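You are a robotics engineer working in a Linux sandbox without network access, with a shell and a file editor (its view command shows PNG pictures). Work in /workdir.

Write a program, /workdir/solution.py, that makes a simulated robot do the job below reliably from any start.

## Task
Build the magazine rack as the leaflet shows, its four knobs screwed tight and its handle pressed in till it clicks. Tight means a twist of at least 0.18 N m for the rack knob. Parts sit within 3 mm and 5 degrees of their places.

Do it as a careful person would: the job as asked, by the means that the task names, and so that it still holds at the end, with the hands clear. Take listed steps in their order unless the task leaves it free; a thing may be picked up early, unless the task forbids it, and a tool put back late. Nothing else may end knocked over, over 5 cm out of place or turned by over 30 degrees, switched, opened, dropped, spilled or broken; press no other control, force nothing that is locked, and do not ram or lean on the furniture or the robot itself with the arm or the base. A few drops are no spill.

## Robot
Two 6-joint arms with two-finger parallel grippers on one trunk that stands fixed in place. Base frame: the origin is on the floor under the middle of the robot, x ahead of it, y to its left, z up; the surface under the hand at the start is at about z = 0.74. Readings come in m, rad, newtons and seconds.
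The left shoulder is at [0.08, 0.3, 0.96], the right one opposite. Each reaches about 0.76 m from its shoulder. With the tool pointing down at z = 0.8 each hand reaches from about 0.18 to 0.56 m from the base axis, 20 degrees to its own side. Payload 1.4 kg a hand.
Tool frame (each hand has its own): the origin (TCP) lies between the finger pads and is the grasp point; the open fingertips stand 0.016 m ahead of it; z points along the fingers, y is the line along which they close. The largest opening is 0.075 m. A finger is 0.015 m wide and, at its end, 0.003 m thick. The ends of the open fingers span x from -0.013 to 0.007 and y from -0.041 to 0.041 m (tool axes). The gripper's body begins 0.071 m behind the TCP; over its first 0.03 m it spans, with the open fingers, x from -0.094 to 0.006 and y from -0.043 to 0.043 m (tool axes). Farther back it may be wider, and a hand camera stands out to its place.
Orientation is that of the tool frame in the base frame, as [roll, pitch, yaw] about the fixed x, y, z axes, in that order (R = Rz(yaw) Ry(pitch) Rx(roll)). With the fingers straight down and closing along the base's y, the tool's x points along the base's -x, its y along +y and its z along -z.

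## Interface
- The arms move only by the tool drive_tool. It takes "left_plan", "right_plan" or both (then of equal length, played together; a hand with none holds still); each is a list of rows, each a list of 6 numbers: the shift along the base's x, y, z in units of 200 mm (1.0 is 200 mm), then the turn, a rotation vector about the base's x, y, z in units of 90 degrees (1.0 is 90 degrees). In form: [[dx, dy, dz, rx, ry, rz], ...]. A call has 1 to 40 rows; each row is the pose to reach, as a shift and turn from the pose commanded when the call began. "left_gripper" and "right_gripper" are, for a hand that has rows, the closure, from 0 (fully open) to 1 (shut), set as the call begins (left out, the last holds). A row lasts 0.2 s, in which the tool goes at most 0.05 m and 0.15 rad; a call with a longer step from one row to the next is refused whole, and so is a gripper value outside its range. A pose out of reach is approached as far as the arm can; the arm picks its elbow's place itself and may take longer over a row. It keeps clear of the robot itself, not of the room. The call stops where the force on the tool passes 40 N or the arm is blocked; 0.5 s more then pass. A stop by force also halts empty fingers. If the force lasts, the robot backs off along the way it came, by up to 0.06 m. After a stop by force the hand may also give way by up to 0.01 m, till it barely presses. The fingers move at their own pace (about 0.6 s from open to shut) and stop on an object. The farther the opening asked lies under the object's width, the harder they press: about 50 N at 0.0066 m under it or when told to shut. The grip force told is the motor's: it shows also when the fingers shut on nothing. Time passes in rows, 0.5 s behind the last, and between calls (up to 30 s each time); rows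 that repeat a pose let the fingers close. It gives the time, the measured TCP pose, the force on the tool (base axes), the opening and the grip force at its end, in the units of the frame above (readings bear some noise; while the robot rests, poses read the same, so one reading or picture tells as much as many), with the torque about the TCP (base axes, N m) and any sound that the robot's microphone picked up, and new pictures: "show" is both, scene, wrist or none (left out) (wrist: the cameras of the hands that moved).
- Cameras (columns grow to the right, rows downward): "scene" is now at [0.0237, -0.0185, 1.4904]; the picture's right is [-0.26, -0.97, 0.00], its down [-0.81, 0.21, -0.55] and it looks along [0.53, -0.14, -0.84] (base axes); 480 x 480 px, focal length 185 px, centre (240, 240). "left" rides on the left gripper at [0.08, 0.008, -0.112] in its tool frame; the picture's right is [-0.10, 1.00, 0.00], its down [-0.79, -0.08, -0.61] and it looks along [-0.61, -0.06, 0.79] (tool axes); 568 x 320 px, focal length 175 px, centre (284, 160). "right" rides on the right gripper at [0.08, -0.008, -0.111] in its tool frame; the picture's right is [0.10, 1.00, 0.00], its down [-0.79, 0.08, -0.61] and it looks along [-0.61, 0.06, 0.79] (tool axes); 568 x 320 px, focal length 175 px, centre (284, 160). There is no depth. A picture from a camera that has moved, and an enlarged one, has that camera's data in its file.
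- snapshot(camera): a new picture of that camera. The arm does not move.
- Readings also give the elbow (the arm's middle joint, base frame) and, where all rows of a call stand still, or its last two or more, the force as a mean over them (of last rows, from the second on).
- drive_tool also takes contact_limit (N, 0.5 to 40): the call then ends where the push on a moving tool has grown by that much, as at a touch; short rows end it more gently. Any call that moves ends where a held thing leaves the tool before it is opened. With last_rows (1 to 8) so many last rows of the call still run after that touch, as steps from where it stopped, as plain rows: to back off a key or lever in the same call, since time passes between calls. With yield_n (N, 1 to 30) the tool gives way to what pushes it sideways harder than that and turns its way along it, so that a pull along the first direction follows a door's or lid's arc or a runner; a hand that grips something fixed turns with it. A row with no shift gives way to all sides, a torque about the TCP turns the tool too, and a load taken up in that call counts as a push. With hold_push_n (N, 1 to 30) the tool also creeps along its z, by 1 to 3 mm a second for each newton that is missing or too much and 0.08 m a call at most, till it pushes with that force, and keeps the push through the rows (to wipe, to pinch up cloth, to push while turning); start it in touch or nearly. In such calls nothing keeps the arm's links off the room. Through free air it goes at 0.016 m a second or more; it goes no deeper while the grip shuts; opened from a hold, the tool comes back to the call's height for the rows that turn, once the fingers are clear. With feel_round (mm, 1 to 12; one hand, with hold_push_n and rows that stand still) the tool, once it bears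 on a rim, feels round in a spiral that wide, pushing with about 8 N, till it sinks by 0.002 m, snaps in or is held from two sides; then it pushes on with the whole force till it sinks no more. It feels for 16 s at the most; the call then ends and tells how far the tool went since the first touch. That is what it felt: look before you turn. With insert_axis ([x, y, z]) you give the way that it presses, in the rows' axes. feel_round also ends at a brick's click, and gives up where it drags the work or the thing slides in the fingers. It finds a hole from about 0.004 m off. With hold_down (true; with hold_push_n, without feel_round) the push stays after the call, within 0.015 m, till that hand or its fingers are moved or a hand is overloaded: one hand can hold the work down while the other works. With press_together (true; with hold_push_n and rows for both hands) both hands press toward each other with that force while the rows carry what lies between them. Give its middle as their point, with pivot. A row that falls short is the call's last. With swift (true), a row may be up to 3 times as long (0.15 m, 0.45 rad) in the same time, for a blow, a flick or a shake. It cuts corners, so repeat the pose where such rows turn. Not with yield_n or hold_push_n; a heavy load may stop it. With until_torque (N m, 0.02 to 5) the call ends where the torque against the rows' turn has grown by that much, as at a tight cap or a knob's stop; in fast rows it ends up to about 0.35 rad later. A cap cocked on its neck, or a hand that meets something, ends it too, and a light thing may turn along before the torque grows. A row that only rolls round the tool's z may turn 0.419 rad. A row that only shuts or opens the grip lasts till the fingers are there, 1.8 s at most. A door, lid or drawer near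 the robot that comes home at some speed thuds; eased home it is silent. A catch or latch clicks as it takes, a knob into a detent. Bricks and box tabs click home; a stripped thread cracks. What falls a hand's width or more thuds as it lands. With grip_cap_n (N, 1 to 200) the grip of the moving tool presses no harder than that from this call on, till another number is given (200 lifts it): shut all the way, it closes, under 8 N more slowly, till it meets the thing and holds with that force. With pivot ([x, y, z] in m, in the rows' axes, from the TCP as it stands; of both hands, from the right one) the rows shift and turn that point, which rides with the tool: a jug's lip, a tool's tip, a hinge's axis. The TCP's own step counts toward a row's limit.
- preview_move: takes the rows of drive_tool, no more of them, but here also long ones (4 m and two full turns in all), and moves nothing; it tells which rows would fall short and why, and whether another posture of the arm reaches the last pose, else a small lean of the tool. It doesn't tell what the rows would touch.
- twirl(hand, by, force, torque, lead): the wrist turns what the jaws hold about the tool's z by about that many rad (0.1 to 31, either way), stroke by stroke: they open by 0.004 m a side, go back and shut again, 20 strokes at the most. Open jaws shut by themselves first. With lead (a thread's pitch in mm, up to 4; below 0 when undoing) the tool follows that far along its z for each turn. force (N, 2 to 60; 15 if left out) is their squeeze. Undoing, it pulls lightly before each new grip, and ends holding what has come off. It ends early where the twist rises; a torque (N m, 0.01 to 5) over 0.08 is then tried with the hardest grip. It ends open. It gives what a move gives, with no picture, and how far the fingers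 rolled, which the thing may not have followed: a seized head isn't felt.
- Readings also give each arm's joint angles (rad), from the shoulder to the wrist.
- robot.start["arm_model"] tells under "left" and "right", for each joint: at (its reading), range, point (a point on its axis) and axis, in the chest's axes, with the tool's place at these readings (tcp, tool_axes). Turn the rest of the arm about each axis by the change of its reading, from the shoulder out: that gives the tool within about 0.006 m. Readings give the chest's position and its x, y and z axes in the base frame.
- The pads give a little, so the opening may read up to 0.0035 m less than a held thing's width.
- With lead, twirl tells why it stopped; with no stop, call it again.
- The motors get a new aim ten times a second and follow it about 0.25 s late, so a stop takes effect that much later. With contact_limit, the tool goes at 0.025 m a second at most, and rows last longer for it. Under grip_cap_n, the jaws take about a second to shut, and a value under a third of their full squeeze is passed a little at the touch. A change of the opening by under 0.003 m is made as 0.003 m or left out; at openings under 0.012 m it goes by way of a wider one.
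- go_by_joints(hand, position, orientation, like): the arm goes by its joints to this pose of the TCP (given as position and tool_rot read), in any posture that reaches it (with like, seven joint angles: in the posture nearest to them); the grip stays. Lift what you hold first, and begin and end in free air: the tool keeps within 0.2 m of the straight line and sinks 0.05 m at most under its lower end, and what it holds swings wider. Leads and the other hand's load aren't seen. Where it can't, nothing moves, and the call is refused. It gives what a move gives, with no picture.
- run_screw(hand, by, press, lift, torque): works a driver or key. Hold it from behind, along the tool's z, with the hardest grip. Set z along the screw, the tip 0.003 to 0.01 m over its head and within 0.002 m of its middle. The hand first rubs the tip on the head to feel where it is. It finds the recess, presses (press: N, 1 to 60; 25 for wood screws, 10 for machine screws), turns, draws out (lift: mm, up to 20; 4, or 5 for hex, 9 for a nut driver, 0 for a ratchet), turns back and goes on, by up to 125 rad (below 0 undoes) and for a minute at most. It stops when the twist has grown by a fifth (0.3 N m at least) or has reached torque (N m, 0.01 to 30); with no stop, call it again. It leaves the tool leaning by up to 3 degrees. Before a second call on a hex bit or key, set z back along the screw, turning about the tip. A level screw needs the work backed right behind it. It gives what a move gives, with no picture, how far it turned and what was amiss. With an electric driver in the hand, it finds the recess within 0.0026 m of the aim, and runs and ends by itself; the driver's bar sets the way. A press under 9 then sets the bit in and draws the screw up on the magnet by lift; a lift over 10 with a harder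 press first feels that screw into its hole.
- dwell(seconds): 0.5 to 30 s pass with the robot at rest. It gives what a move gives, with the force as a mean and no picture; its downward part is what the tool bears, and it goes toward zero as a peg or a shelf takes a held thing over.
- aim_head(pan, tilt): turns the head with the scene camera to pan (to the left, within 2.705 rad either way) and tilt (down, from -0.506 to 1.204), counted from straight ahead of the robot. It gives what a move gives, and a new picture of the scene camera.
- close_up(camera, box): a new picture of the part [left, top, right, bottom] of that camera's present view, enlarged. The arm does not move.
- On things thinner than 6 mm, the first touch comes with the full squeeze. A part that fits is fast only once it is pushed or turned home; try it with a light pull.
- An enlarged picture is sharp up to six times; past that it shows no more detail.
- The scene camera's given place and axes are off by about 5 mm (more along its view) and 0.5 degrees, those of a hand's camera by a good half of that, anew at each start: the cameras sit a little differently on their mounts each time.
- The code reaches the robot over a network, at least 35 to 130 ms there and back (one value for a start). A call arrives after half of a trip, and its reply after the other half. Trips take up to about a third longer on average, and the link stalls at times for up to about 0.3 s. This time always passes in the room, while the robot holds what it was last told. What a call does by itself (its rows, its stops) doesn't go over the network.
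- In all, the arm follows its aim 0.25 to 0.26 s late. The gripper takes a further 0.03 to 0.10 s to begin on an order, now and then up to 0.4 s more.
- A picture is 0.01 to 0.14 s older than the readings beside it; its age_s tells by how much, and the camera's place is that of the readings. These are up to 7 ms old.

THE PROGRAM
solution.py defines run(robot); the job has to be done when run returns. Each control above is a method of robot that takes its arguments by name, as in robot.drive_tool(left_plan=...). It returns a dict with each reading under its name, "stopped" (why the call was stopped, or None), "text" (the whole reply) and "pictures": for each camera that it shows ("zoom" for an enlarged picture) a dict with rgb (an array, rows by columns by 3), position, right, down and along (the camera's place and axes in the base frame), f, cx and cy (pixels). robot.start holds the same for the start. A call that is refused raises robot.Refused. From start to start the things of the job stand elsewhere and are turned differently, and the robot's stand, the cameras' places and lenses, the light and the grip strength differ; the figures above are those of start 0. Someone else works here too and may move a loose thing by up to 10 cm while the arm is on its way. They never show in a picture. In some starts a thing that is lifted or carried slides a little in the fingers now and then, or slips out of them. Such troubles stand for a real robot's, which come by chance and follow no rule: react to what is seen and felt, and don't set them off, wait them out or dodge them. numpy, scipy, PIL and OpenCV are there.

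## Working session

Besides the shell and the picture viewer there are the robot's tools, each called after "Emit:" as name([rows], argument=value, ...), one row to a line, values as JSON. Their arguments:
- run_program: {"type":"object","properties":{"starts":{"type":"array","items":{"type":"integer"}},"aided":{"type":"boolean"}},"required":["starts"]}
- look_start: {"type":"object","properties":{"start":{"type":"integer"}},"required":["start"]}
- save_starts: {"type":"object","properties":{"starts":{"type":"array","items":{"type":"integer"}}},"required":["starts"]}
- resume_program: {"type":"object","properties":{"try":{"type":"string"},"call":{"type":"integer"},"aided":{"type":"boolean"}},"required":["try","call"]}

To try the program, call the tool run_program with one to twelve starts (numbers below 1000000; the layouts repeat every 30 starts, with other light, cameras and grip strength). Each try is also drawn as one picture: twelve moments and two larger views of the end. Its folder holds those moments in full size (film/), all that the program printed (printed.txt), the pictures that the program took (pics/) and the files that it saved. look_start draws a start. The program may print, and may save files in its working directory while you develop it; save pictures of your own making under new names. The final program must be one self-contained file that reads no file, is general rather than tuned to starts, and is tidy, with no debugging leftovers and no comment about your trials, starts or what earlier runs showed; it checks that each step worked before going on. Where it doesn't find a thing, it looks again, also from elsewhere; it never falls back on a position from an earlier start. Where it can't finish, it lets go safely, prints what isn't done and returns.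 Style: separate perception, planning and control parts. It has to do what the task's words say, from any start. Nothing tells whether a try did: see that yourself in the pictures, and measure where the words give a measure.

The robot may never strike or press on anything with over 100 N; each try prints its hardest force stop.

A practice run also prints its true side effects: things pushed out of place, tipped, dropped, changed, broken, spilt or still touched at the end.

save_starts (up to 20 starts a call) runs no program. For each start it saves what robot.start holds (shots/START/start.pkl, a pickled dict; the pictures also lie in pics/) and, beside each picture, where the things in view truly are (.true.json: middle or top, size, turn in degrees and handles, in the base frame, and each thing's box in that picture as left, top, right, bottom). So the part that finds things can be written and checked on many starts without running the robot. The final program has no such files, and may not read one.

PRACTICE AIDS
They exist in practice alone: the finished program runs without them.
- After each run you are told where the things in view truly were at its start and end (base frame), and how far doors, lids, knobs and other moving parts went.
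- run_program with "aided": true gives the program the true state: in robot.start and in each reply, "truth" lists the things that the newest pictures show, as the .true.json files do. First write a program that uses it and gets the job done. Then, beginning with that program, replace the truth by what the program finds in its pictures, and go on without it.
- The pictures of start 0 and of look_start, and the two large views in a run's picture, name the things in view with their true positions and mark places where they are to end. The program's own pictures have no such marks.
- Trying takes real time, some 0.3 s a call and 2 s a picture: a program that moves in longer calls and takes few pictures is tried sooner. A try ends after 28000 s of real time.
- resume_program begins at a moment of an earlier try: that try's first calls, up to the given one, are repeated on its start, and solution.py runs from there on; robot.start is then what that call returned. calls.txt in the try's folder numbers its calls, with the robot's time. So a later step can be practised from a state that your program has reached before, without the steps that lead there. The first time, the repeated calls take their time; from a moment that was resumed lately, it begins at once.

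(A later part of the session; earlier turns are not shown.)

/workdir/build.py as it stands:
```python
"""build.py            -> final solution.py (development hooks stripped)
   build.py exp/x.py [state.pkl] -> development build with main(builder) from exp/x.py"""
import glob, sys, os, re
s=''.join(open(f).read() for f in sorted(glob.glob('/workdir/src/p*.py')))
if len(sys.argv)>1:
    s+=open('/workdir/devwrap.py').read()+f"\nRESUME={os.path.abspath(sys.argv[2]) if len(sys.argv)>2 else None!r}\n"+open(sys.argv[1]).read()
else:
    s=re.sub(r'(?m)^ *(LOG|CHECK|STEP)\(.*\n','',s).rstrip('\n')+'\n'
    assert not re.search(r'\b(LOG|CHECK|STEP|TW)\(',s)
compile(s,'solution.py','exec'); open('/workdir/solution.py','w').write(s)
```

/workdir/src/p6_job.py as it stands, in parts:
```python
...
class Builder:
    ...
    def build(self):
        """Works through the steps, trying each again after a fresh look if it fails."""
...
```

Emit:
run_program(starts=[20,21,22,23,24,25,26,27,28,29], aided=false)

```text
start 20: the program ran to its end; ended at 425 s after 269 calls; force stops 0; side effects: none; picture: runs/036_start20/film.png
truly, at the start (base frame, m): magazine rack base middle [0.53, 0.005, 0.823], turned 177.0 degrees; spindle middle [0.452, 0.342, 0.817], turned -94.0 degrees; spindle middle [0.449, 0.294, 0.817], turned -94.0 degrees; spindle middle [0.445, 0.246, 0.817], turned -94.0 degrees; spindle middle [0.442, 0.198, 0.817], turned -94.0 degrees; spindle middle [0.512, 0.338, 0.817], turned -94.0 degrees; spindle middle [0.509, 0.29, 0.817], turned -94.0 degrees; spindle middle [0.505, 0.242, 0.817], turned -94.0 degrees; spindle middle [0.502, 0.194, 0.817], turned -94.0 degrees; rack rail middle [0.48, -0.21, 0.75], turned -9.0 degrees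; rack rail middle [0.57, -0.285, 0.75], turned -3.0 degrees; rack knob middle [0.581, 0.271, 0.751], turned 104.0 degrees; rack knob middle [0.366, 0.274, 0.751], turned 36.0 degrees; rack knob middle [0.336, 0.092, 0.751], turned -49.0 degrees; rack knob middle [0.333, -0.119, 0.751], turned -64.0 degrees; rack handle middle [0.514, -0.397, 0.861], turned -4.0 degrees
truly, at the end (base frame, m): magazine rack base middle [0.53, 0.005, 0.823], turned 178.0 degrees; spindle middle [0.452, 0.342, 0.817], turned -94.0 degrees; spindle middle [0.449, 0.294, 0.817], turned -94.0 degrees; spindle middle [0.445, 0.246, 0.817], turned -94.0 degrees; spindle middle [0.442, 0.198, 0.817], turned -94.0 degrees; spindle middle [0.512, 0.338, 0.817], turned -94.0 degrees; spindle middle [0.509, 0.29, 0.817], turned -94.0 degrees; spindle middle [0.505, 0.242, 0.817], turned -94.0 degrees; spindle middle [0.502, 0.194, 0.817], turned -94.0 degrees; rack rail middle [0.48, -0.21, 0.75], turned -9.0 degrees; rack rail middle [0.57, -0.285, 0.75], turned -3.0 degrees; rack knob middle [0.366, 0.274, 0.751], turned 36.0 degrees; rack knob middle [0.333, 0.192, 0.751], turned -65.0 degrees; rack knob middle [0.362, -0.271, 0.751], turned -49.0 degrees; rack handle middle [0.514, -0.397, 0.861], turned -4.0 degrees; handle holder middle [0.514, -0.397, 0.763], turned -4.0 degrees
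Trouble while trying to place the base: the knob is no longer where it was.
Trouble while trying to place the base: the fingers missed a post.
Trouble while trying to place the base: the fingers missed a post.
Trouble while trying to place the base: the fingers missed a post.
Trouble while trying to place the base: the fingers missed a post.
Trouble while trying to place the base: the fingers missed a post.
Trouble while trying to place the base: the fingers missed a post.
Not done: place the base
Not done: set a spindle (8 times)
Not done: set a rail (2 times)
Not done: screw a knob tight (4 times)
Not done: press in the handle
Not done: check the rack

start 21: the program ran to its end; ended at 1186 s after 900 calls; force stops 0; side effects: none; picture: runs/036_start21/film.png
truly, at the start (base frame, m): magazine rack base middle [0.497, -0.031, 0.823], turned -131.0 degrees; spindle middle [0.467, 0.338, 0.817], turned -64.0 degrees; spindle middle [0.489, 0.294, 0.817], turned -64.0 degrees; spindle middle [0.51, 0.251, 0.817], turned -64.0 degrees; spindle middle [0.531, 0.208, 0.817], turned -64.0 degrees; spindle middle [0.521, 0.364, 0.817], turned -64.0 degrees; spindle middle [0.542, 0.321, 0.817], turned -64.0 degrees; spindle middle [0.564, 0.278, 0.817], turned -64.0 degrees; spindle middle [0.585, 0.235, 0.817], turned -64.0 degrees; rack rail middle [0.433, -0.247, 0.75], turned 1.0 degrees; rack rail middle [0.453, -0.341, 0.75], turned -16.0 degrees; rack knob middle [0.34, 0.217, 0.751], turned 99.0 degrees; rack knob middle [0.283, 0.3, 0.751], turned 29.0 degrees; rack knob middle [0.286, -0.099, 0.751], turned 3.0 degrees; rack knob middle [0.278, -0.169, 0.751], turned 36.0 degrees; rack handle middle [0.529, -0.458, 0.861], turned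 3.0 degrees
truly, at the end (base frame, m): magazine rack base middle [0.34, -0.002, 0.823], turned -91.0 degrees; spindle middle [0.399, 0.079, 0.818], turned -166.0 degrees; spindle middle [0.398, 0.025, 0.818], turned -45.0 degrees; spindle middle [0.398, -0.029, 0.818], turned -46.0 degrees; spindle middle [0.397, -0.084, 0.818], turned -105.0 degrees; spindle middle [0.281, -0.028, 0.818], turned -90.0 degrees; spindle middle [0.281, -0.082, 0.818], turned 179.0 degrees; spindle middle [0.282, 0.026, 0.818], turned -76.0 degrees; spindle middle [0.283, 0.08, 0.818], turned -136.0 degrees; rack rail middle [0.398, -0.002, 0.887], turned 89.0 degrees; rack rail middle [0.282, -0.002, 0.887], turned 89.0 degrees; rack knob middle [0.4, 0.133, 0.908], turned 166.0 degrees; rack knob middle [0.284, 0.134, 0.908], turned -53.0 degrees; rack knob middle [0.28, -0.136, 0.908], turned -49.0 degrees; rack knob middle [0.396, -0.137, 0.908], turned 30.0 degrees; rack handle middle [0.34, -0.002, 0.864], turned 89.0 degrees
Trouble while trying to screw a knob tight: the knob is no longer where it was.

start 22: the program ran to its end; ended at 444 s after 241 calls; force stops 0; side effects: rack knob on the floor; picture: runs/036_start22/film.png
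truly, at the start (base frame, m): magazine rack base middle [0.497, 0.011, 0.823], turned -105.0 degrees; spindle middle [0.375, 0.393, 0.817], turned -79.0 degrees; spindle middle [0.384, 0.346, 0.817], turned -79.0 degrees; spindle middle [0.393, 0.299, 0.817], turned -79.0 degrees; spindle middle [0.402, 0.251, 0.817], turned -79.0 degrees; spindle middle [0.434, 0.404, 0.817], turned -79.0 degrees; spindle middle [0.443, 0.357, 0.817], turned -79.0 degrees; spindle middle [0.452, 0.31, 0.817], turned -79.0 degrees; spindle middle [0.461, 0.263, 0.817], turned -79.0 degrees; rack rail middle [0.46, -0.211, 0.75], turned -3.0 degrees; rack rail middle [0.409, -0.303, 0.75], turned 174.0 degrees; rack knob middle [0.279, 0.255, 0.751], turned 157.0 degrees; rack knob middle [0.328, 0.169, 0.751], turned -46.0 degrees; rack knob middle [0.254, 0.114, 0.751], turned -88.0 degrees; rack knob middle [0.314, 0.081, 0.751], turned 76.0 degrees; rack handle middle [0.427, -0.389, 0.861], turned 4.0 degrees
truly, at the end (base frame, m): magazine rack base middle [0.497, 0.011, 0.823], turned -105.0 degrees; spindle middle [0.375, 0.393, 0.817], turned -79.0 degrees; spindle middle [0.384, 0.346, 0.817], turned -79.0 degrees; spindle middle [0.393, 0.299, 0.817], turned -79.0 degrees; spindle middle [0.402, 0.251, 0.817], turned -79.0 degrees; spindle middle [0.434, 0.404, 0.817], turned -79.0 degrees; spindle middle [0.443, 0.357, 0.817], turned -79.0 degrees; spindle middle [0.452, 0.31, 0.817], turned -79.0 degrees; spindle middle [0.461, 0.263, 0.817], turned -79.0 degrees; rack rail middle [0.46, -0.211, 0.75], turned -3.0 degrees; rack rail middle [0.409, -0.303, 0.75], turned 174.0 degrees; rack knob middle [0.279, 0.255, 0.751], turned 157.0 degrees; rack knob middle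 [0.357, 0.468, 0.751], turned -1.0 degrees; rack knob middle [-0.314, -0.448, 0.024], turned 158.0 degrees; rack knob middle [0.357, -0.486, 0.751], turned -14.0 degrees; rack handle middle [0.427, -0.389, 0.861], turned 4.0 degrees
Trouble while trying to place the base: the knob slipped out of the fingers.
Trouble while trying to find a knob: the knob is nowhere to be seen.
Trouble while trying to find a knob: the knob is nowhere to be seen.
Trouble while trying to find a knob: the knob is nowhere to be seen.
Not done: place the base
Not done: set a spindle (8 times)
Not done: set a rail (2 times)
Not done: screw a knob tight (4 times)
Not done: press in the handle
Not done: check the rack

start 23: the program ran to its end; ended at 1270 s after 928 calls; force stops 0; side effects: none; picture: runs/036_start23/film.png
truly, at the start (base frame, m): magazine rack base middle [0.425, 0.042, 0.823], turned -80.0 degrees; spindle middle [0.48, 0.413, 0.817], turned -93.0 degrees; spindle middle [0.477, 0.366, 0.817], turned -93.0 degrees; spindle middle [0.474, 0.318, 0.817], turned -93.0 degrees; spindle middle [0.471, 0.27, 0.817], turned -93.0 degrees; spindle middle [0.54, 0.41, 0.817], turned -93.0 degrees; spindle middle [0.537, 0.362, 0.817], turned -93.0 degrees; spindle middle [0.534, 0.314, 0.817], turned -93.0 degrees; spindle middle [0.531, 0.266, 0.817], turned -93.0 degrees; rack rail middle [0.4, -0.154, 0.75], turned 0.0 degrees; rack rail middle [0.428, -0.274, 0.75], turned 4.0 degrees; rack knob middle [0.229, 0.317, 0.751], turned 58.0 degrees; rack knob middle [0.279, 0.014, 0.751], turned -104.0 degrees; rack knob middle [0.25, 0.077, 0.751], turned -131.0 degrees; rack knob middle [0.256, -0.063, 0.751], turned 71.0 degrees; rack handle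 middle [0.471, -0.349, 0.861], turned 2.0 degrees
truly, at the end (base frame, m): magazine rack base middle [0.338, 0.05, 0.823], turned -88.0 degrees; spindle middle [0.283, -0.032, 0.818], turned -178.0 degrees; spindle middle [0.396, 0.079, 0.818], turned -44.0 degrees; spindle middle [0.397, 0.025, 0.818], turned -44.0 degrees; spindle middle [0.399, -0.029, 0.818], turned -103.0 degrees; spindle middle [0.278, 0.129, 0.818], turned 167.0 degrees; spindle middle [0.28, 0.076, 0.818], turned -119.0 degrees; spindle middle [0.281, 0.022, 0.818], turned -103.0 degrees; spindle middle [0.394, 0.133, 0.818], turned -118.0 degrees; rack rail middle [0.396, 0.052, 0.887], turned 92.0 degrees; rack rail middle [0.281, 0.048, 0.887], turned 92.0 degrees; rack knob middle [0.277, 0.184, 0.908], turned 13.0 degrees; rack knob middle [0.284, -0.086, 0.908], turned -20.0 degrees; rack knob middle [0.393, 0.187, 0.908], turned -77.0 degrees; rack knob middle [0.4, -0.083, 0.908], turned 53.0 degrees; rack handle middle [0.338, 0.05, 0.864], turned 92.0 degrees

start 24: the program ran to its end; ended at 1143 s after 900 calls; force stops 0; side effects: none; picture: runs/036_start24/film.png
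truly, at the start (base frame, m): magazine rack base middle [0.472, -0.042, 0.823], turned -69.0 degrees; spindle middle [0.32, 0.362, 0.817], turned -89.0 degrees; spindle middle [0.321, 0.314, 0.817], turned -89.0 degrees; spindle middle [0.322, 0.266, 0.817], turned -89.0 degrees; spindle middle [0.323, 0.218, 0.817], turned -89.0 degrees; spindle middle [0.38, 0.363, 0.817], turned -89.0 degrees; spindle middle [0.381, 0.315, 0.817], turned -89.0 degrees; spindle middle [0.382, 0.267, 0.817], turned -89.0 degrees; spindle middle [0.383, 0.219, 0.817], turned -89.0 degrees; rack rail middle [0.452, -0.255, 0.75], turned 178.0 degrees; rack rail middle [0.43, -0.322, 0.75], turned 4.0 degrees; rack knob middle [0.536, 0.179, 0.751], turned 6.0 degrees; rack knob middle [0.31, -0.177, 0.751], turned -102.0 degrees; rack knob middle [0.295, 0.015, 0.751], turned -75.0 degrees; rack knob middle [0.235, -0.277, 0.751], turned 46.0 degrees; rack handle middle [0.402, -0.46, 0.861], turned 23.0 degrees
truly, at the end (base frame, m): magazine rack base middle [0.34, -0.002, 0.823], turned -90.0 degrees; spindle middle [0.283, -0.03, 0.818], turned -104.0 degrees; spindle middle [0.283, -0.084, 0.818], turned -104.0 degrees; spindle middle [0.398, 0.079, 0.818], turned -120.0 degrees; spindle middle [0.399, -0.083, 0.818], turned -104.0 degrees; spindle middle [0.282, 0.078, 0.818], turned 166.0 degrees; spindle middle [0.282, 0.024, 0.818], turned -44.0 degrees; spindle middle [0.398, 0.025, 0.818], turned -60.0 degrees; spindle middle [0.399, -0.029, 0.818], turned -45.0 degrees; rack rail middle [0.398, -0.002, 0.887], turned -89.0 degrees; rack rail middle [0.282, -0.004, 0.887], turned 91.0 degrees; rack knob middle [0.397, 0.133, 0.908], turned -76.0 degrees; rack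 knob middle [0.4, -0.137, 0.908], turned -80.0 degrees; rack knob middle [0.281, 0.132, 0.908], turned -21.0 degrees; rack knob middle [0.284, -0.138, 0.908], turned 41.0 degrees; rack handle middle [0.34, -0.002, 0.864], turned 90.0 degrees

start 25: the program ran to its end; ended at 1209 s after 885 calls; force stops 0; side effects: none; picture: runs/036_start25/film.png
truly, at the start (base frame, m): magazine rack base middle [0.494, -0.083, 0.823], turned -94.0 degrees; spindle middle [0.399, 0.374, 0.817], turned -89.0 degrees; spindle middle [0.399, 0.326, 0.817], turned -89.0 degrees; spindle middle [0.4, 0.278, 0.817], turned -89.0 degrees; spindle middle [0.401, 0.23, 0.817], turned -89.0 degrees; spindle middle [0.458, 0.376, 0.817], turned -89.0 degrees; spindle middle [0.459, 0.328, 0.817], turned -89.0 degrees; spindle middle [0.46, 0.28, 0.817], turned -89.0 degrees; spindle middle [0.461, 0.232, 0.817], turned -89.0 degrees; rack rail middle [0.306, 0.054, 0.75], turned 91.0 degrees; rack rail middle [0.454, -0.292, 0.75], turned -8.0 degrees; rack knob middle [0.36, 0.034, 0.751], turned 145.0 degrees; rack knob middle [0.256, -0.041, 0.751], turned -80.0 degrees; rack knob middle [0.301, 0.249, 0.751], turned 176.0 degrees; rack knob middle [0.274, -0.181, 0.751], turned 171.0 degrees; rack handle middle [0.528, -0.399, 0.861], turned 6.0 degrees
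truly, at the end (base frame, m): magazine rack base middle [0.421, -0.004, 0.823], turned -90.0 degrees; spindle middle [0.363, -0.031, 0.818], turned -105.0 degrees; spindle middle [0.363, -0.085, 0.818], turned -105.0 degrees; spindle middle [0.479, 0.023, 0.818], turned -45.0 degrees; spindle middle [0.479, -0.031, 0.818], turned -45.0 degrees; spindle middle [0.364, 0.077, 0.818], turned 165.0 degrees; spindle middle [0.364, 0.023, 0.818], turned -45.0 degrees; spindle middle [0.48, 0.077, 0.818], turned -121.0 degrees; spindle middle [0.479, -0.085, 0.818], turned -165.0 degrees; rack rail middle [0.363, -0.004, 0.887], turned 90.0 degrees; rack rail middle [0.479, -0.004, 0.887], turned 90.0 degrees; rack knob middle [0.364, 0.131, 0.908], turned -133.0 degrees; rack knob middle [0.362, -0.139, 0.908], turned -72.0 degrees; rack knob middle [0.48, 0.131, 0.908], turned -130.0 degrees; rack knob middle [0.478, -0.139, 0.908], turned 138.0 degrees; rack handle middle [0.421, -0.004, 0.864], turned 90.0 degrees

start 26: the program ran to its end; ended at 1228 s after 931 calls; force stops 0; side effects: none; picture: runs/036_start26/film.png
truly, at the start (base frame, m): magazine rack base middle [0.547, -0.005, 0.823], turned -167.0 degrees; spindle middle [0.44, 0.338, 0.817], turned -86.0 degrees; spindle middle [0.444, 0.29, 0.817], turned -86.0 degrees; spindle middle [0.447, 0.242, 0.817], turned -86.0 degrees; spindle middle [0.45, 0.194, 0.817], turned -86.0 degrees; spindle middle [0.5, 0.342, 0.817], turned -86.0 degrees; spindle middle [0.504, 0.294, 0.817], turned -86.0 degrees; spindle middle [0.507, 0.246, 0.817], turned -86.0 degrees; spindle middle [0.51, 0.198, 0.817], turned -86.0 degrees; rack rail middle [0.47, -0.229, 0.75], turned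 -9.0 degrees; rack rail middle [0.488, -0.32, 0.75], turned 2.0 degrees; rack knob middle [0.335, 0.152, 0.751], turned 83.0 degrees; rack knob middle [0.333, -0.008, 0.751], turned -37.0 degrees; rack knob middle [0.39, -0.151, 0.751], turned 4.0 degrees; rack knob middle [0.34, 0.093, 0.751], turned 94.0 degrees; rack handle middle [0.611, -0.448, 0.861], turned 30.0 degrees
truly, at the end (base frame, m): magazine rack base middle [0.378, -0.012, 0.823], turned -91.0 degrees; spindle middle [0.32, -0.038, 0.818], turned -106.0 degrees; spindle middle [0.319, -0.092, 0.818], turned -106.0 degrees; spindle middle [0.436, 0.014, 0.818], turned -46.0 degrees; spindle middle [0.434, -0.094, 0.818], turned -151.0 degrees; spindle middle [0.321, 0.07, 0.818], turned 179.0 degrees; spindle middle [0.32, 0.016, 0.818], turned -46.0 degrees; spindle middle [0.437, 0.068, 0.818], turned -121.0 degrees; spindle middle [0.436, -0.04, 0.818], turned -45.0 degrees; rack rail middle [0.32, -0.012, 0.887], turned 89.0 degrees; rack rail middle [0.436, -0.012, 0.887], turned 89.0 degrees; rack knob middle [0.322, 0.124, 0.908], turned 133.0 degrees; rack knob middle [0.318, -0.146, 0.908], turned -89.0 degrees; rack knob middle [0.434, -0.148, 0.908], turned 162.0 degrees; rack knob middle [0.438, 0.122, 0.908], turned -15.0 degrees; rack handle middle [0.378, -0.012, 0.864], turned 89.0 degrees
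Trouble while trying to set a spindle: the spindle is no longer where it was.

start 27: the program ran to its end; ended at 1281 s after 938 calls; force stops 0; side effects: none; picture: runs/036_start27/film.png
truly, at the start (base frame, m): magazine rack base middle [0.555, 0.084, 0.823], turned -81.0 degrees; spindle middle [0.461, 0.521, 0.817], turned -96.0 degrees; spindle middle [0.456, 0.473, 0.817], turned -96.0 degrees; spindle middle [0.451, 0.425, 0.817], turned -96.0 degrees; spindle middle [0.446, 0.378, 0.817], turned -96.0 degrees; spindle middle [0.521, 0.515, 0.817], turned -96.0 degrees; spindle middle [0.516, 0.467, 0.817], turned -96.0 degrees; spindle middle [0.511, 0.419, 0.817], turned -96.0 degrees; spindle middle [0.506, 0.371, 0.817], turned -96.0 degrees; rack rail middle [0.515, -0.123, 0.75], turned 4.0 degrees; rack rail middle [0.511, -0.176, 0.75], turned 0.0 degrees; rack knob middle [0.348, 0.385, 0.751], turned -137.0 degrees; rack knob middle [0.331, 0.304, 0.751], turned -117.0 degrees; rack knob middle [0.369, 0.231, 0.751], turned 146.0 degrees; rack knob middle [0.385, 0.177, 0.751], turned -112.0 degrees; rack handle middle [0.508, -0.299, 0.861], turned -18.0 degrees
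truly, at the end (base frame, m): magazine rack base middle [0.375, 0.062, 0.823], turned -91.0 degrees; spindle middle [0.315, -0.017, 0.818], turned 134.0 degrees; spindle middle [0.316, 0.037, 0.818], turned -121.0 degrees; spindle middle [0.433, 0.088, 0.818], turned -46.0 degrees; spindle middle [0.43, -0.02, 0.818], turned -106.0 degrees; spindle middle [0.319, 0.145, 0.818], turned 164.0 degrees; spindle middle [0.318, 0.091, 0.818], turned 178.0 degrees; spindle middle [0.434, 0.142, 0.818], turned 164.0 degrees; spindle middle [0.432, 0.034, 0.818], turned -121.0 degrees; rack rail middle [0.432, 0.062, 0.887], turned 89.0 degrees; rack rail middle [0.317, 0.065, 0.887], turned 89.0 degrees; rack knob middle [0.436, 0.196, 0.908], turned -145.0 degrees; rack knob middle [0.313, -0.071, 0.908], turned -141.0 degrees; rack knob middle [0.429, -0.074, 0.908], turned -146.0 degrees; rack knob middle [0.32, 0.199, 0.908], turned -17.0 degrees; rack handle middle [0.375, 0.062, 0.864], turned 88.0 degrees

start 28: the program ran to its end; ended at 1310 s after 965 calls; force stops 0; side effects: none; picture: runs/036_start28/film.png
truly, at the start (base frame, m): magazine rack base middle [0.534, -0.082, 0.823], turned -79.0 degrees; spindle middle [0.412, 0.307, 0.817], turned -80.0 degrees; spindle middle [0.42, 0.259, 0.817], turned -80.0 degrees; spindle middle [0.428, 0.212, 0.817], turned -80.0 degrees; spindle middle [0.436, 0.165, 0.817], turned -80.0 degrees; spindle middle [0.471, 0.317, 0.817], turned -80.0 degrees; spindle middle [0.479, 0.27, 0.817], turned -80.0 degrees; spindle middle [0.487, 0.222, 0.817], turned -80.0 degrees; spindle middle [0.496, 0.175, 0.817], turned -80.0 degrees; rack rail middle [0.538, -0.312, 0.75], turned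 7.0 degrees; rack rail middle [0.453, -0.383, 0.75], turned 1.0 degrees; rack knob middle [0.328, 0.164, 0.751], turned -84.0 degrees; rack knob middle [0.352, 0.055, 0.751], turned -124.0 degrees; rack knob middle [0.375, -0.029, 0.751], turned -108.0 degrees; rack knob middle [0.368, -0.238, 0.751], turned -171.0 degrees; rack handle middle [0.541, -0.485, 0.861], turned 10.0 degrees
truly, at the end (base frame, m): magazine rack base middle [0.381, -0.05, 0.823], turned -90.0 degrees; spindle middle [0.323, -0.077, 0.818], turned -105.0 degrees; spindle middle [0.323, -0.131, 0.818], turned -105.0 degrees; spindle middle [0.44, -0.024, 0.818], turned -45.0 degrees; spindle middle [0.439, -0.131, 0.818], turned -150.0 degrees; spindle middle [0.324, 0.031, 0.818], turned 180.0 degrees; spindle middle [0.324, -0.023, 0.818], turned -46.0 degrees; spindle middle [0.44, 0.03, 0.818], turned -120.0 degrees; spindle middle [0.439, -0.078, 0.818], turned -45.0 degrees; rack rail middle [0.439, -0.051, 0.887], turned 90.0 degrees; rack rail middle [0.324, -0.05, 0.887], turned 90.0 degrees; rack knob middle [0.44, 0.085, 0.908], turned -135.0 degrees; rack knob middle [0.324, 0.085, 0.908], turned -68.0 degrees; rack knob middle [0.439, -0.185, 0.908], turned 17.0 degrees; rack knob middle [0.323, -0.185, 0.908], turned -164.0 degrees; rack handle middle [0.381, -0.05, 0.864], turned 90.0 degrees
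Trouble while trying to place the base: the knob is no longer where it was.

start 29: the program ran to its end; ended at 1268 s after 904 calls; force stops 0; side effects: none; picture: runs/036_start29/film.png
truly, at the start (base frame, m): magazine rack base middle [0.501, -0.114, 0.823], turned -93.0 degrees; spindle middle [0.454, 0.273, 0.817], turned -59.0 degrees; spindle middle [0.479, 0.232, 0.817], turned -59.0 degrees; spindle middle [0.504, 0.191, 0.817], turned -59.0 degrees; spindle middle [0.529, 0.15, 0.817], turned -59.0 degrees; spindle middle [0.506, 0.304, 0.817], turned -59.0 degrees; spindle middle [0.531, 0.263, 0.817], turned -59.0 degrees; spindle middle [0.555, 0.222, 0.817], turned -59.0 degrees; spindle middle [0.58, 0.181, 0.817], turned -59.0 degrees; rack rail middle [0.456, -0.303, 0.75], turned -1.0 degrees; rack rail middle [0.467, -0.411, 0.75], turned 180.0 degrees; rack knob middle [0.359, 0.202, 0.751], turned 79.0 degrees; rack knob middle [0.289, 0.055, 0.751], turned -38.0 degrees; rack knob middle [0.362, -0.206, 0.751], turned 94.0 degrees; rack knob middle [0.271, -0.075, 0.751], turned -25.0 degrees; rack handle middle [0.444, -0.477, 0.861], turned 1.0 degrees
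truly, at the end (base frame, m): magazine rack base middle [0.324, 0.007, 0.823], turned -92.0 degrees; spindle middle [0.384, 0.086, 0.818], turned -167.0 degrees; spindle middle [0.383, 0.032, 0.818], turned -47.0 degrees; spindle middle [0.381, -0.022, 0.818], turned -47.0 degrees; spindle middle [0.38, -0.076, 0.818], turned -107.0 degrees; spindle middle [0.264, -0.072, 0.818], turned 118.0 degrees; spindle middle [0.267, 0.036, 0.818], turned -77.0 degrees; spindle middle [0.265, -0.018, 0.818], turned -77.0 degrees; spindle middle [0.269, 0.09, 0.818], turned -122.0 degrees; rack rail middle [0.382, 0.005, 0.887], turned 88.0 degrees; rack rail middle [0.266, 0.01, 0.887], turned -92.0 degrees; rack knob middle [0.27, 0.144, 0.908], turned -19.0 degrees; rack knob middle [0.386, 0.14, 0.908], turned -75.0 degrees; rack knob middle [0.262, -0.126, 0.908], turned 129.0 degrees; rack knob middle [0.378, -0.129, 0.908], turned 25.0 degrees; rack handle middle [0.324, 0.007, 0.864], turned 88.0 degrees
```

```bash
cd /workdir; head -c 600 runs/036_start20/calls.txt; echo; grep -n 'grip_cap_n.: 30\|grip_cap_n=30' runs/036_start20/calls.txt | cut -c1-260 | head -14; ls runs/036_start20 runs/036_start20/pics | head -40; cat devwrap.py | head -80
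```

```text
1 1.2 s aim_head
2 2.3 s drive_tool
3 4.7 s drive_tool
4 7.7 s drive_tool
5 7.7 s close_up
6 7.8 s close_up
7 9.7 s close_up
8 11.8 s close_up
9 13.4 s close_up
10 15.6 s close_up
11 17.7 s close_up
12 17.9 s close_up
13 18.0 s close_up
14 18.1 s close_up
15 18.3 s close_up
16 18.4 s close_up
17 18.4 s close_up
18 18.5 s close_up
19 18.5 s close_up
20 18.6 s close_up
21 23.2 s drive_tool
22 23.3 s close_up
23 23.4 s snapshot
24 27.2 s drive_tool
25 31.0 s drive_tool
26 32.1 s drive_tool
27 32.2 s close_up
28 32.3 s snapshot
29 36.2 s drive_tool
30 41.9 s drive_tool
31 46.8 s drive_tool
32 46.9
runs/036_start20:
calls.txt
film
film.png
pics
printed.txt
solution.py

runs/036_start20/pics:
000_left.json
000_left.png
000_right.json
000_right.png
000_scene.json
000_scene.png
001_scene.json
001_scene.png
006_zoom.json
006_zoom.png
007_zoom.json
007_zoom.png
008_zoom.json
008_zoom.png
009_zoom.json
009_zoom.png
010_zoom.json
010_zoom.png
012_zoom.json
012_zoom.png
013_zoom.json
013_zoom.png
014_zoom.json
014_zoom.png
015_zoom.json
015_zoom.png
016_zoom.json
016_zoom.png
017_zoom.json
017_zoom.png
018_zoom.json


# ---------------- development wrapper ----------------
import pickle as _pickle, time as _time, traceback as _tb, os as _os
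np.set_printoptions(suppress=True, precision=1, linewidth=200)
_LOG = open('log.txt', 'w')
def LOG(*a): print(*a, file=_LOG, flush=True)
def TW(x): return np.r_[x[:3] * 1000, np.degrees(x[3:])].round(1)
_TIMES = {}
class _Proxy:
    def __init__(s, r, n=0): s.r, s.n, s.start, s.Refused, s.truth, s.clock = r, n, r.start, r.Refused, r.start.get('truth'), 0
    def __getattr__(s, name):
        def call(**k):
            s.n += 1; t0 = _time.time()
            try: rep = getattr(s.r, name)(**k)
            except s.Refused as e:
                LOG(f'#{s.n} {name} REFUSED {e}'); raise
            kind = name + str(k.get('camera', ''))[:5]; _TIMES.setdefault(kind, []).append(_time.time() - t0)
            if rep.get('truth'): s.truth = rep['truth']
            if 'left_position' in rep:
                s.clock = rep['clock']
                o = {a: (round(b, 2) if isinstance(b, float) else b) for a, b in k.items() if not a.endswith('_plan') and b != 200}
                t = f"#{s.n} {rep['clock']:.0f}s {name if name != 'drive_tool' else ''} {o if o else ''}"
                for h in ('left', 'right'):
                    if h + '_plan' in k or k.get('hand') == h:
                        if h + '_plan' in k: t += f" {h[0].upper()} {len(k[h + '_plan'])}r {TW(np.array(k[h + '_plan'][-1]) * Arms.ROW_UNITS)}"
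                        t += f" p{np.array(rep[h + '_position']) * 1000} F{np.array(rep[h + '_wrist_force'])} T{np.array(rep[h + '_wrist_torque']).tolist()} w{rep[h + '_width'] * 1000:.1f} g{rep[h + '_gripper_force']:.0f}"
                extra = [l for l in rep['text'].split('\n') if not l.startswith(('left_', 'right_', 'clock', 'chest', 'head pan', 'truth', 'stopped in row', 'stops so far')) and 'joints allow' not in l]
                LOG(t, ('STOP ' + str(rep['stopped'])[11:(22 if 'as much as was asked' in rep['stopped'] else 300)]) if rep['stopped'] else '', '|'.join(extra)[:400])
            return rep
        return call
_Fit = Fit
_ROBOT = None
class Fit(_Fit):
    def __init__(s, *a, **k):
        t = _time.process_time(); super().__init__(*a, **k)
        ims = []
        for v in s.views:
            im = cv2.resize(v.rgb.clip(0, 255).astype(np.uint8), None, fx=1.5, fy=1.5, interpolation=cv2.INTER_CUBIC)
            for o in s.outlines:
                if o.view is v:
                    for p, m in zip(v.project(o.points())[0], o.matched):
                        cv2.circle(im, tuple(int(x) for x in (((p + .5) * 1.5 - .5) * 16).round()), 14, (0, 255, 255) if m else (255, 0, 0), -1, cv2.LINE_AA, 4)
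            ims.append(cv2.copyMakeBorder(im, 0, int(max(w.size[1] for w in s.views) * 1.5) - im.shape[0], 0, 0, cv2.BORDER_CONSTANT))
        _os.makedirs('fits', exist_ok=True); name = f'fits/{_ROBOT.n}'
        while _os.path.exists(name + '.jpg'): name += 'b'
        cv2.imwrite(name + '.jpg', np.hstack(ims)[..., ::-1])
        LOG(f'   {name} {_time.process_time() - t:.1f}s', [s.counts(None, v) for v in s.views],
            *[f'{f.name}{TW(s.result(f)[0])}{s.counts([b for b in s.bodies if b.rides_on(f)])}' + (f'~{s.firmness(f):.2f}' if f in s.bodies else '') for f in list(s.freedoms)[:4]])
def _names(): return {k: v for k, v in globals().items() if isinstance(v, (type, Shape)) and getattr(v, '__module__', __name__) == Shape.__module__}
def SAVE(b, tag):
    ids = {id(v): k for k, v in _names().items()}; ids[id(_ROBOT)] = '_ROBOT'
    class P(_pickle.Pickler):
        def persistent_id(s, o): return ids.get(id(o))
    with open(f'state_{_ROBOT.n}.pkl', 'wb') as f: P(f).dump(b)
    LOG(f'== checkpoint {tag} call {_ROBOT.n} t={_ROBOT.clock:.0f}')
def LOAD(path):
    class U(_pickle.Unpickler):
        def persistent_load(s, k): return globals()[k]
    b = U(open(path, 'rb')).load(); w = b.world; w.holders = [w.base, w.stand, w.tray]
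    for x in w.scenery(): x.shape.corners = np.vstack([q.corners for q in x.shape.solids])
    return b
_TRUE = {'base': ('magazine rack base', .083), 'spindle': ('spindle', .07), 'rail': ('rack rail', .01), 'knob': ('rack knob', .011), 'handle': ('rack handle', .1155)}
def CHECK(b, bodies=None):
    for body in bodies or b.world.things():
        if body.name in _TRUE and _ROBOT.truth:
            n, z = _TRUE[body.name]; c = apply(body.pose, UP * z)
            T = [t for t in _ROBOT.truth if t['name'] == n]
            if T:
                t = min(T, key=lambda t: norm(c - t['centre']))
                LOG(f"   truth {body.name} at {np.array(t['centre']) * 1000} err {(c - t['centre']) * 1000} yaw {yaw_of(body.pose) / DEG:.1f}/{t['yaw']} tilt {lean_of(body.pose) / DEG:.1f}/{t.get('tilt')}")
_print = print
def print(*a, **k):
    if 'file' not in k: LOG('!!', *a); a = (f'#{_ROBOT.n}',) + a
    _print(*a, **k)
UNTIL = None
def STEP(self, name):
    SAVE(self, name)
    if UNTIL and UNTIL(self, name): raise KeyboardInterrupt
_run = run
```

View /workdir/runs/036_start20/film.png

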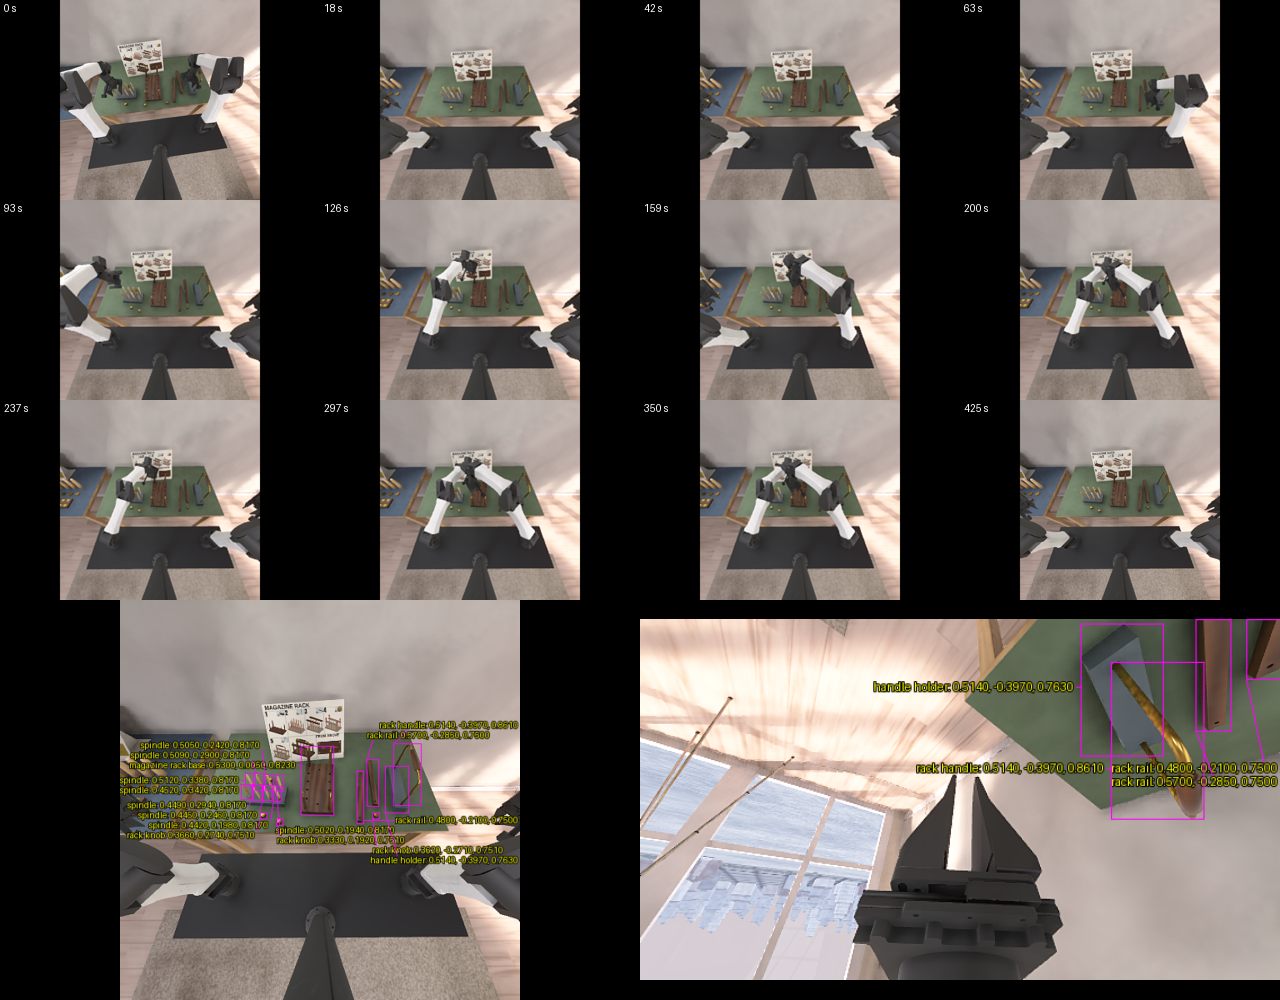

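View /workdir/runs/036_start22/film.png

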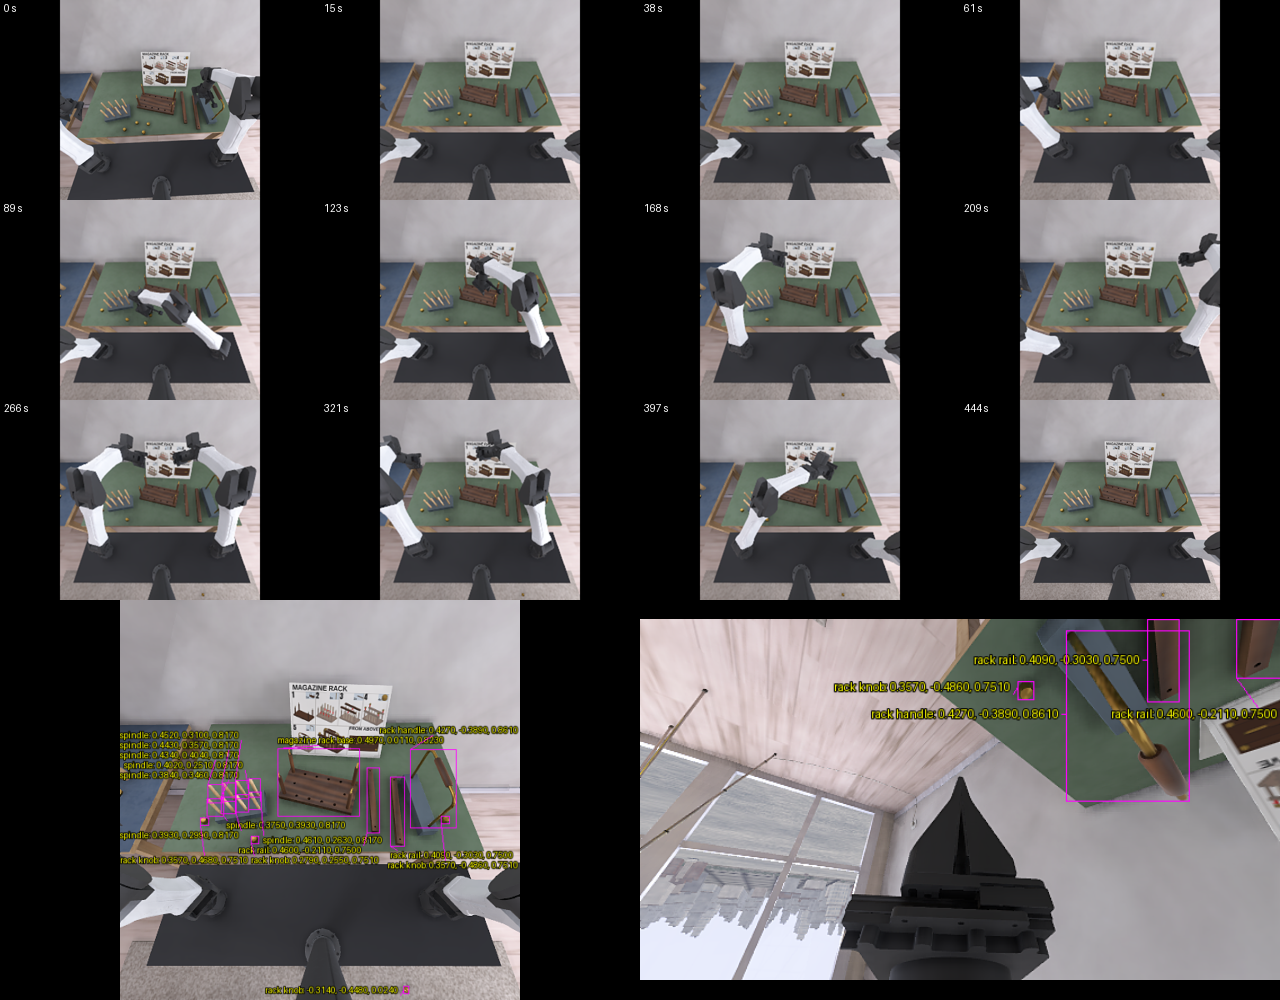

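```bash
cd /workdir && sed -n '80,200p' devwrap.py; cat > exp/basepl.py <<'EOF'
def main(b):
    global UNTIL
    UNTIL=lambda b,name: name=='place the base'
    Builder.ATTEMPTS=3
    b.build()
EOF
./py build.py exp/basepl.py; sed -n '60,125p' runs/036_start22/calls.txt | tr '\n' ';'
```

```text
_run = run
def run(robot):
    global _ROBOT
    _ROBOT = _Proxy(robot, int(RESUME.split('_')[-1][:-4]) if RESUME else 0)
    try: main(LOAD(RESUME) if RESUME else Builder(_ROBOT))
    except KeyboardInterrupt: pass
    except Exception: LOG(_tb.format_exc()); print(_tb.format_exc()[-200:])
    LOG('real time', {k: (len(v), round(sum(v))) for k, v in _TIMES.items()}, 'cpu', round(_time.process_time()), 'sim', _ROBOT.clock)
60 87.7 s snapshot;61 89.0 s drive_tool;62 90.4 s drive_tool;63 91.8 s drive_tool;64 101.5 s drive_tool;65 106.5 s drive_tool;66 106.6 s snapshot;67 109.3 s drive_tool;68 109.3 s snapshot;69 110.3 s drive_tool;70 111.3 s drive_tool;71 112.8 s drive_tool;72 112.8 s close_up;73 112.9 s snapshot;74 122.6 s drive_tool;75 125.0 s drive_tool;76 125.0 s close_up;77 125.1 s snapshot;78 126.5 s drive_tool;79 127.5 s drive_tool;80 128.8 s drive_tool;81 128.9 s close_up;82 129.0 s snapshot;83 130.2 s drive_tool;84 131.9 s drive_tool;85 133.3 s drive_tool;86 145.0 s drive_tool;87 149.4 s drive_tool;88 151.5 s drive_tool;89 151.6 s close_up;90 151.6 s close_up;91 152.1 s close_up;92 152.1 s close_up;93 156.8 s drive_tool;94 156.8 s snapshot;95 157.0 s close_up;96 157.1 s close_up;97 157.4 s snapshot;98 157.5 s snapshot;99 162.1 s drive_tool;100 167.9 s drive_tool;101 168.7 s drive_tool;102 168.7 s snapshot;103 174.6 s drive_tool;104 175.4 s drive_tool;105 175.5 s snapshot;106 175.7 s close_up;107 175.8 s close_up;108 176.0 s snapshot;109 176.1 s snapshot;110 181.9 s drive_tool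;111 182.6 s drive_tool;112 188.2 s drive_tool;113 189.0 s drive_tool;114 194.8 s drive_tool;115 196.7 s drive_tool;116 196.8 s snapshot;117 202.2 s drive_tool;118 202.2 s snapshot;119 202.4 s close_up;120 202.5 s close_up;121 202.9 s snapshot;122 203.0 s snapshot;123 208.8 s drive_tool;124 210.8 s drive_tool;125 215.9 s drive_tool;
```

Emit:
run_program(starts=[20,22], aided=true)

```text
start 20: the program ran to its end; ended at 280 s after 168 calls; force stops 0; side effects: none; picture: runs/037_start20/film.png
truly, at the start (base frame, m): magazine rack base middle [0.53, 0.005, 0.823], turned 177.0 degrees; spindle middle [0.452, 0.342, 0.817], turned -94.0 degrees; spindle middle [0.449, 0.294, 0.817], turned -94.0 degrees; spindle middle [0.445, 0.246, 0.817], turned -94.0 degrees; spindle middle [0.442, 0.198, 0.817], turned -94.0 degrees; spindle middle [0.512, 0.338, 0.817], turned -94.0 degrees; spindle middle [0.509, 0.29, 0.817], turned -94.0 degrees; spindle middle [0.505, 0.242, 0.817], turned -94.0 degrees; spindle middle [0.502, 0.194, 0.817], turned -94.0 degrees; rack rail middle [0.48, -0.21, 0.75], turned -9.0 degrees; rack rail middle [0.57, -0.285, 0.75], turned -3.0 degrees; rack knob middle [0.581, 0.271, 0.751], turned 104.0 degrees; rack knob middle [0.366, 0.274, 0.751], turned 36.0 degrees; rack knob middle [0.336, 0.092, 0.751], turned -49.0 degrees; rack knob middle [0.333, -0.119, 0.751], turned -64.0 degrees; rack handle middle [0.514, -0.397, 0.861], turned -4.0 degrees
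truly, at the end (base frame, m): magazine rack base middle [0.529, 0.006, 0.823], turned 178.0 degrees; spindle middle [0.445, 0.246, 0.817], turned -94.0 degrees; spindle middle [0.442, 0.198, 0.817], turned -94.0 degrees; spindle middle [0.505, 0.242, 0.817], turned -94.0 degrees; spindle middle [0.502, 0.194, 0.817], turned -94.0 degrees; rack rail middle [0.48, -0.21, 0.75], turned -9.0 degrees; rack rail middle [0.57, -0.285, 0.75], turned -3.0 degrees; rack knob middle [0.366, 0.274, 0.751], turned 36.0 degrees; rack knob middle [0.393, -0.48, 0.751], turned 161.0 degrees; rack knob middle [0.363, -0.271, 0.751], turned -47.0 degrees; rack handle middle [0.514, -0.397, 0.861], turned -4.0 degrees; magazine rack leaflet middle [0.825, 0.074, 0.873], turned -84.0 degrees; spindle holder middle [0.477, 0.268, 0.756], turned -94.0 degrees; handle holder middle [0.514, -0.397, 0.763], turned -4.0 degrees
#95 Trouble while trying to place the base: the fingers missed a post.
#127 Trouble while trying to place the base: the fingers missed a post.
#161 Trouble while trying to place the base: the fingers missed a post.
#168 Not done: place the base
#168 Not done: set a spindle (8 times)
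#168 Not done: set a rail (2 times)
#168 Not done: screw a knob tight (4 times)
#168 Not done: press in the handle
#168 Not done: check the rack

start 22: the program ran to its end; ended at 295 s after 152 calls; force stops 0; side effects: none; picture: runs/037_start22/film.png
truly, at the start (base frame, m): magazine rack base middle [0.497, 0.011, 0.823], turned -105.0 degrees; spindle middle [0.375, 0.393, 0.817], turned -79.0 degrees; spindle middle [0.384, 0.346, 0.817], turned -79.0 degrees; spindle middle [0.393, 0.299, 0.817], turned -79.0 degrees; spindle middle [0.402, 0.251, 0.817], turned -79.0 degrees; spindle middle [0.434, 0.404, 0.817], turned -79.0 degrees; spindle middle [0.443, 0.357, 0.817], turned -79.0 degrees; spindle middle [0.452, 0.31, 0.817], turned -79.0 degrees; spindle middle [0.461, 0.263, 0.817], turned -79.0 degrees; rack rail middle [0.46, -0.211, 0.75], turned -3.0 degrees; rack rail middle [0.409, -0.303, 0.75], turned 174.0 degrees; rack knob middle [0.279, 0.255, 0.751], turned 157.0 degrees; rack knob middle [0.328, 0.169, 0.751], turned -46.0 degrees; rack knob middle [0.254, 0.114, 0.751], turned -88.0 degrees; rack knob middle [0.314, 0.081, 0.751], turned 76.0 degrees; rack handle middle [0.427, -0.389, 0.861], turned 4.0 degrees
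truly, at the end (base frame, m): magazine rack base middle [0.334, 0.005, 0.823], turned -90.0 degrees; spindle middle [0.375, 0.393, 0.817], turned -79.0 degrees; spindle middle [0.384, 0.346, 0.817], turned -79.0 degrees; spindle middle [0.393, 0.299, 0.817], turned -79.0 degrees; spindle middle [0.402, 0.251, 0.817], turned -79.0 degrees; spindle middle [0.434, 0.404, 0.817], turned -79.0 degrees; spindle middle [0.443, 0.357, 0.817], turned -79.0 degrees; spindle middle [0.452, 0.31, 0.817], turned -79.0 degrees; spindle middle [0.461, 0.263, 0.817], turned -79.0 degrees; rack rail middle [0.46, -0.211, 0.75], turned -3.0 degrees; rack rail middle [0.409, -0.303, 0.75], turned 174.0 degrees; rack knob middle [0.279, 0.255, 0.751], turned 157.0 degrees; rack knob middle [0.357, 0.469, 0.751], turned -1.0 degrees; rack knob middle [0.357, -0.486, 0.751], turned 167.0 degrees; rack knob middle [0.299, -0.529, 0.751], turned -85.0 degrees; rack handle middle [0.427, -0.389, 0.861], turned 4.0 degrees
#85 Trouble while trying to place the base: the knob slipped out of the fingers.
```

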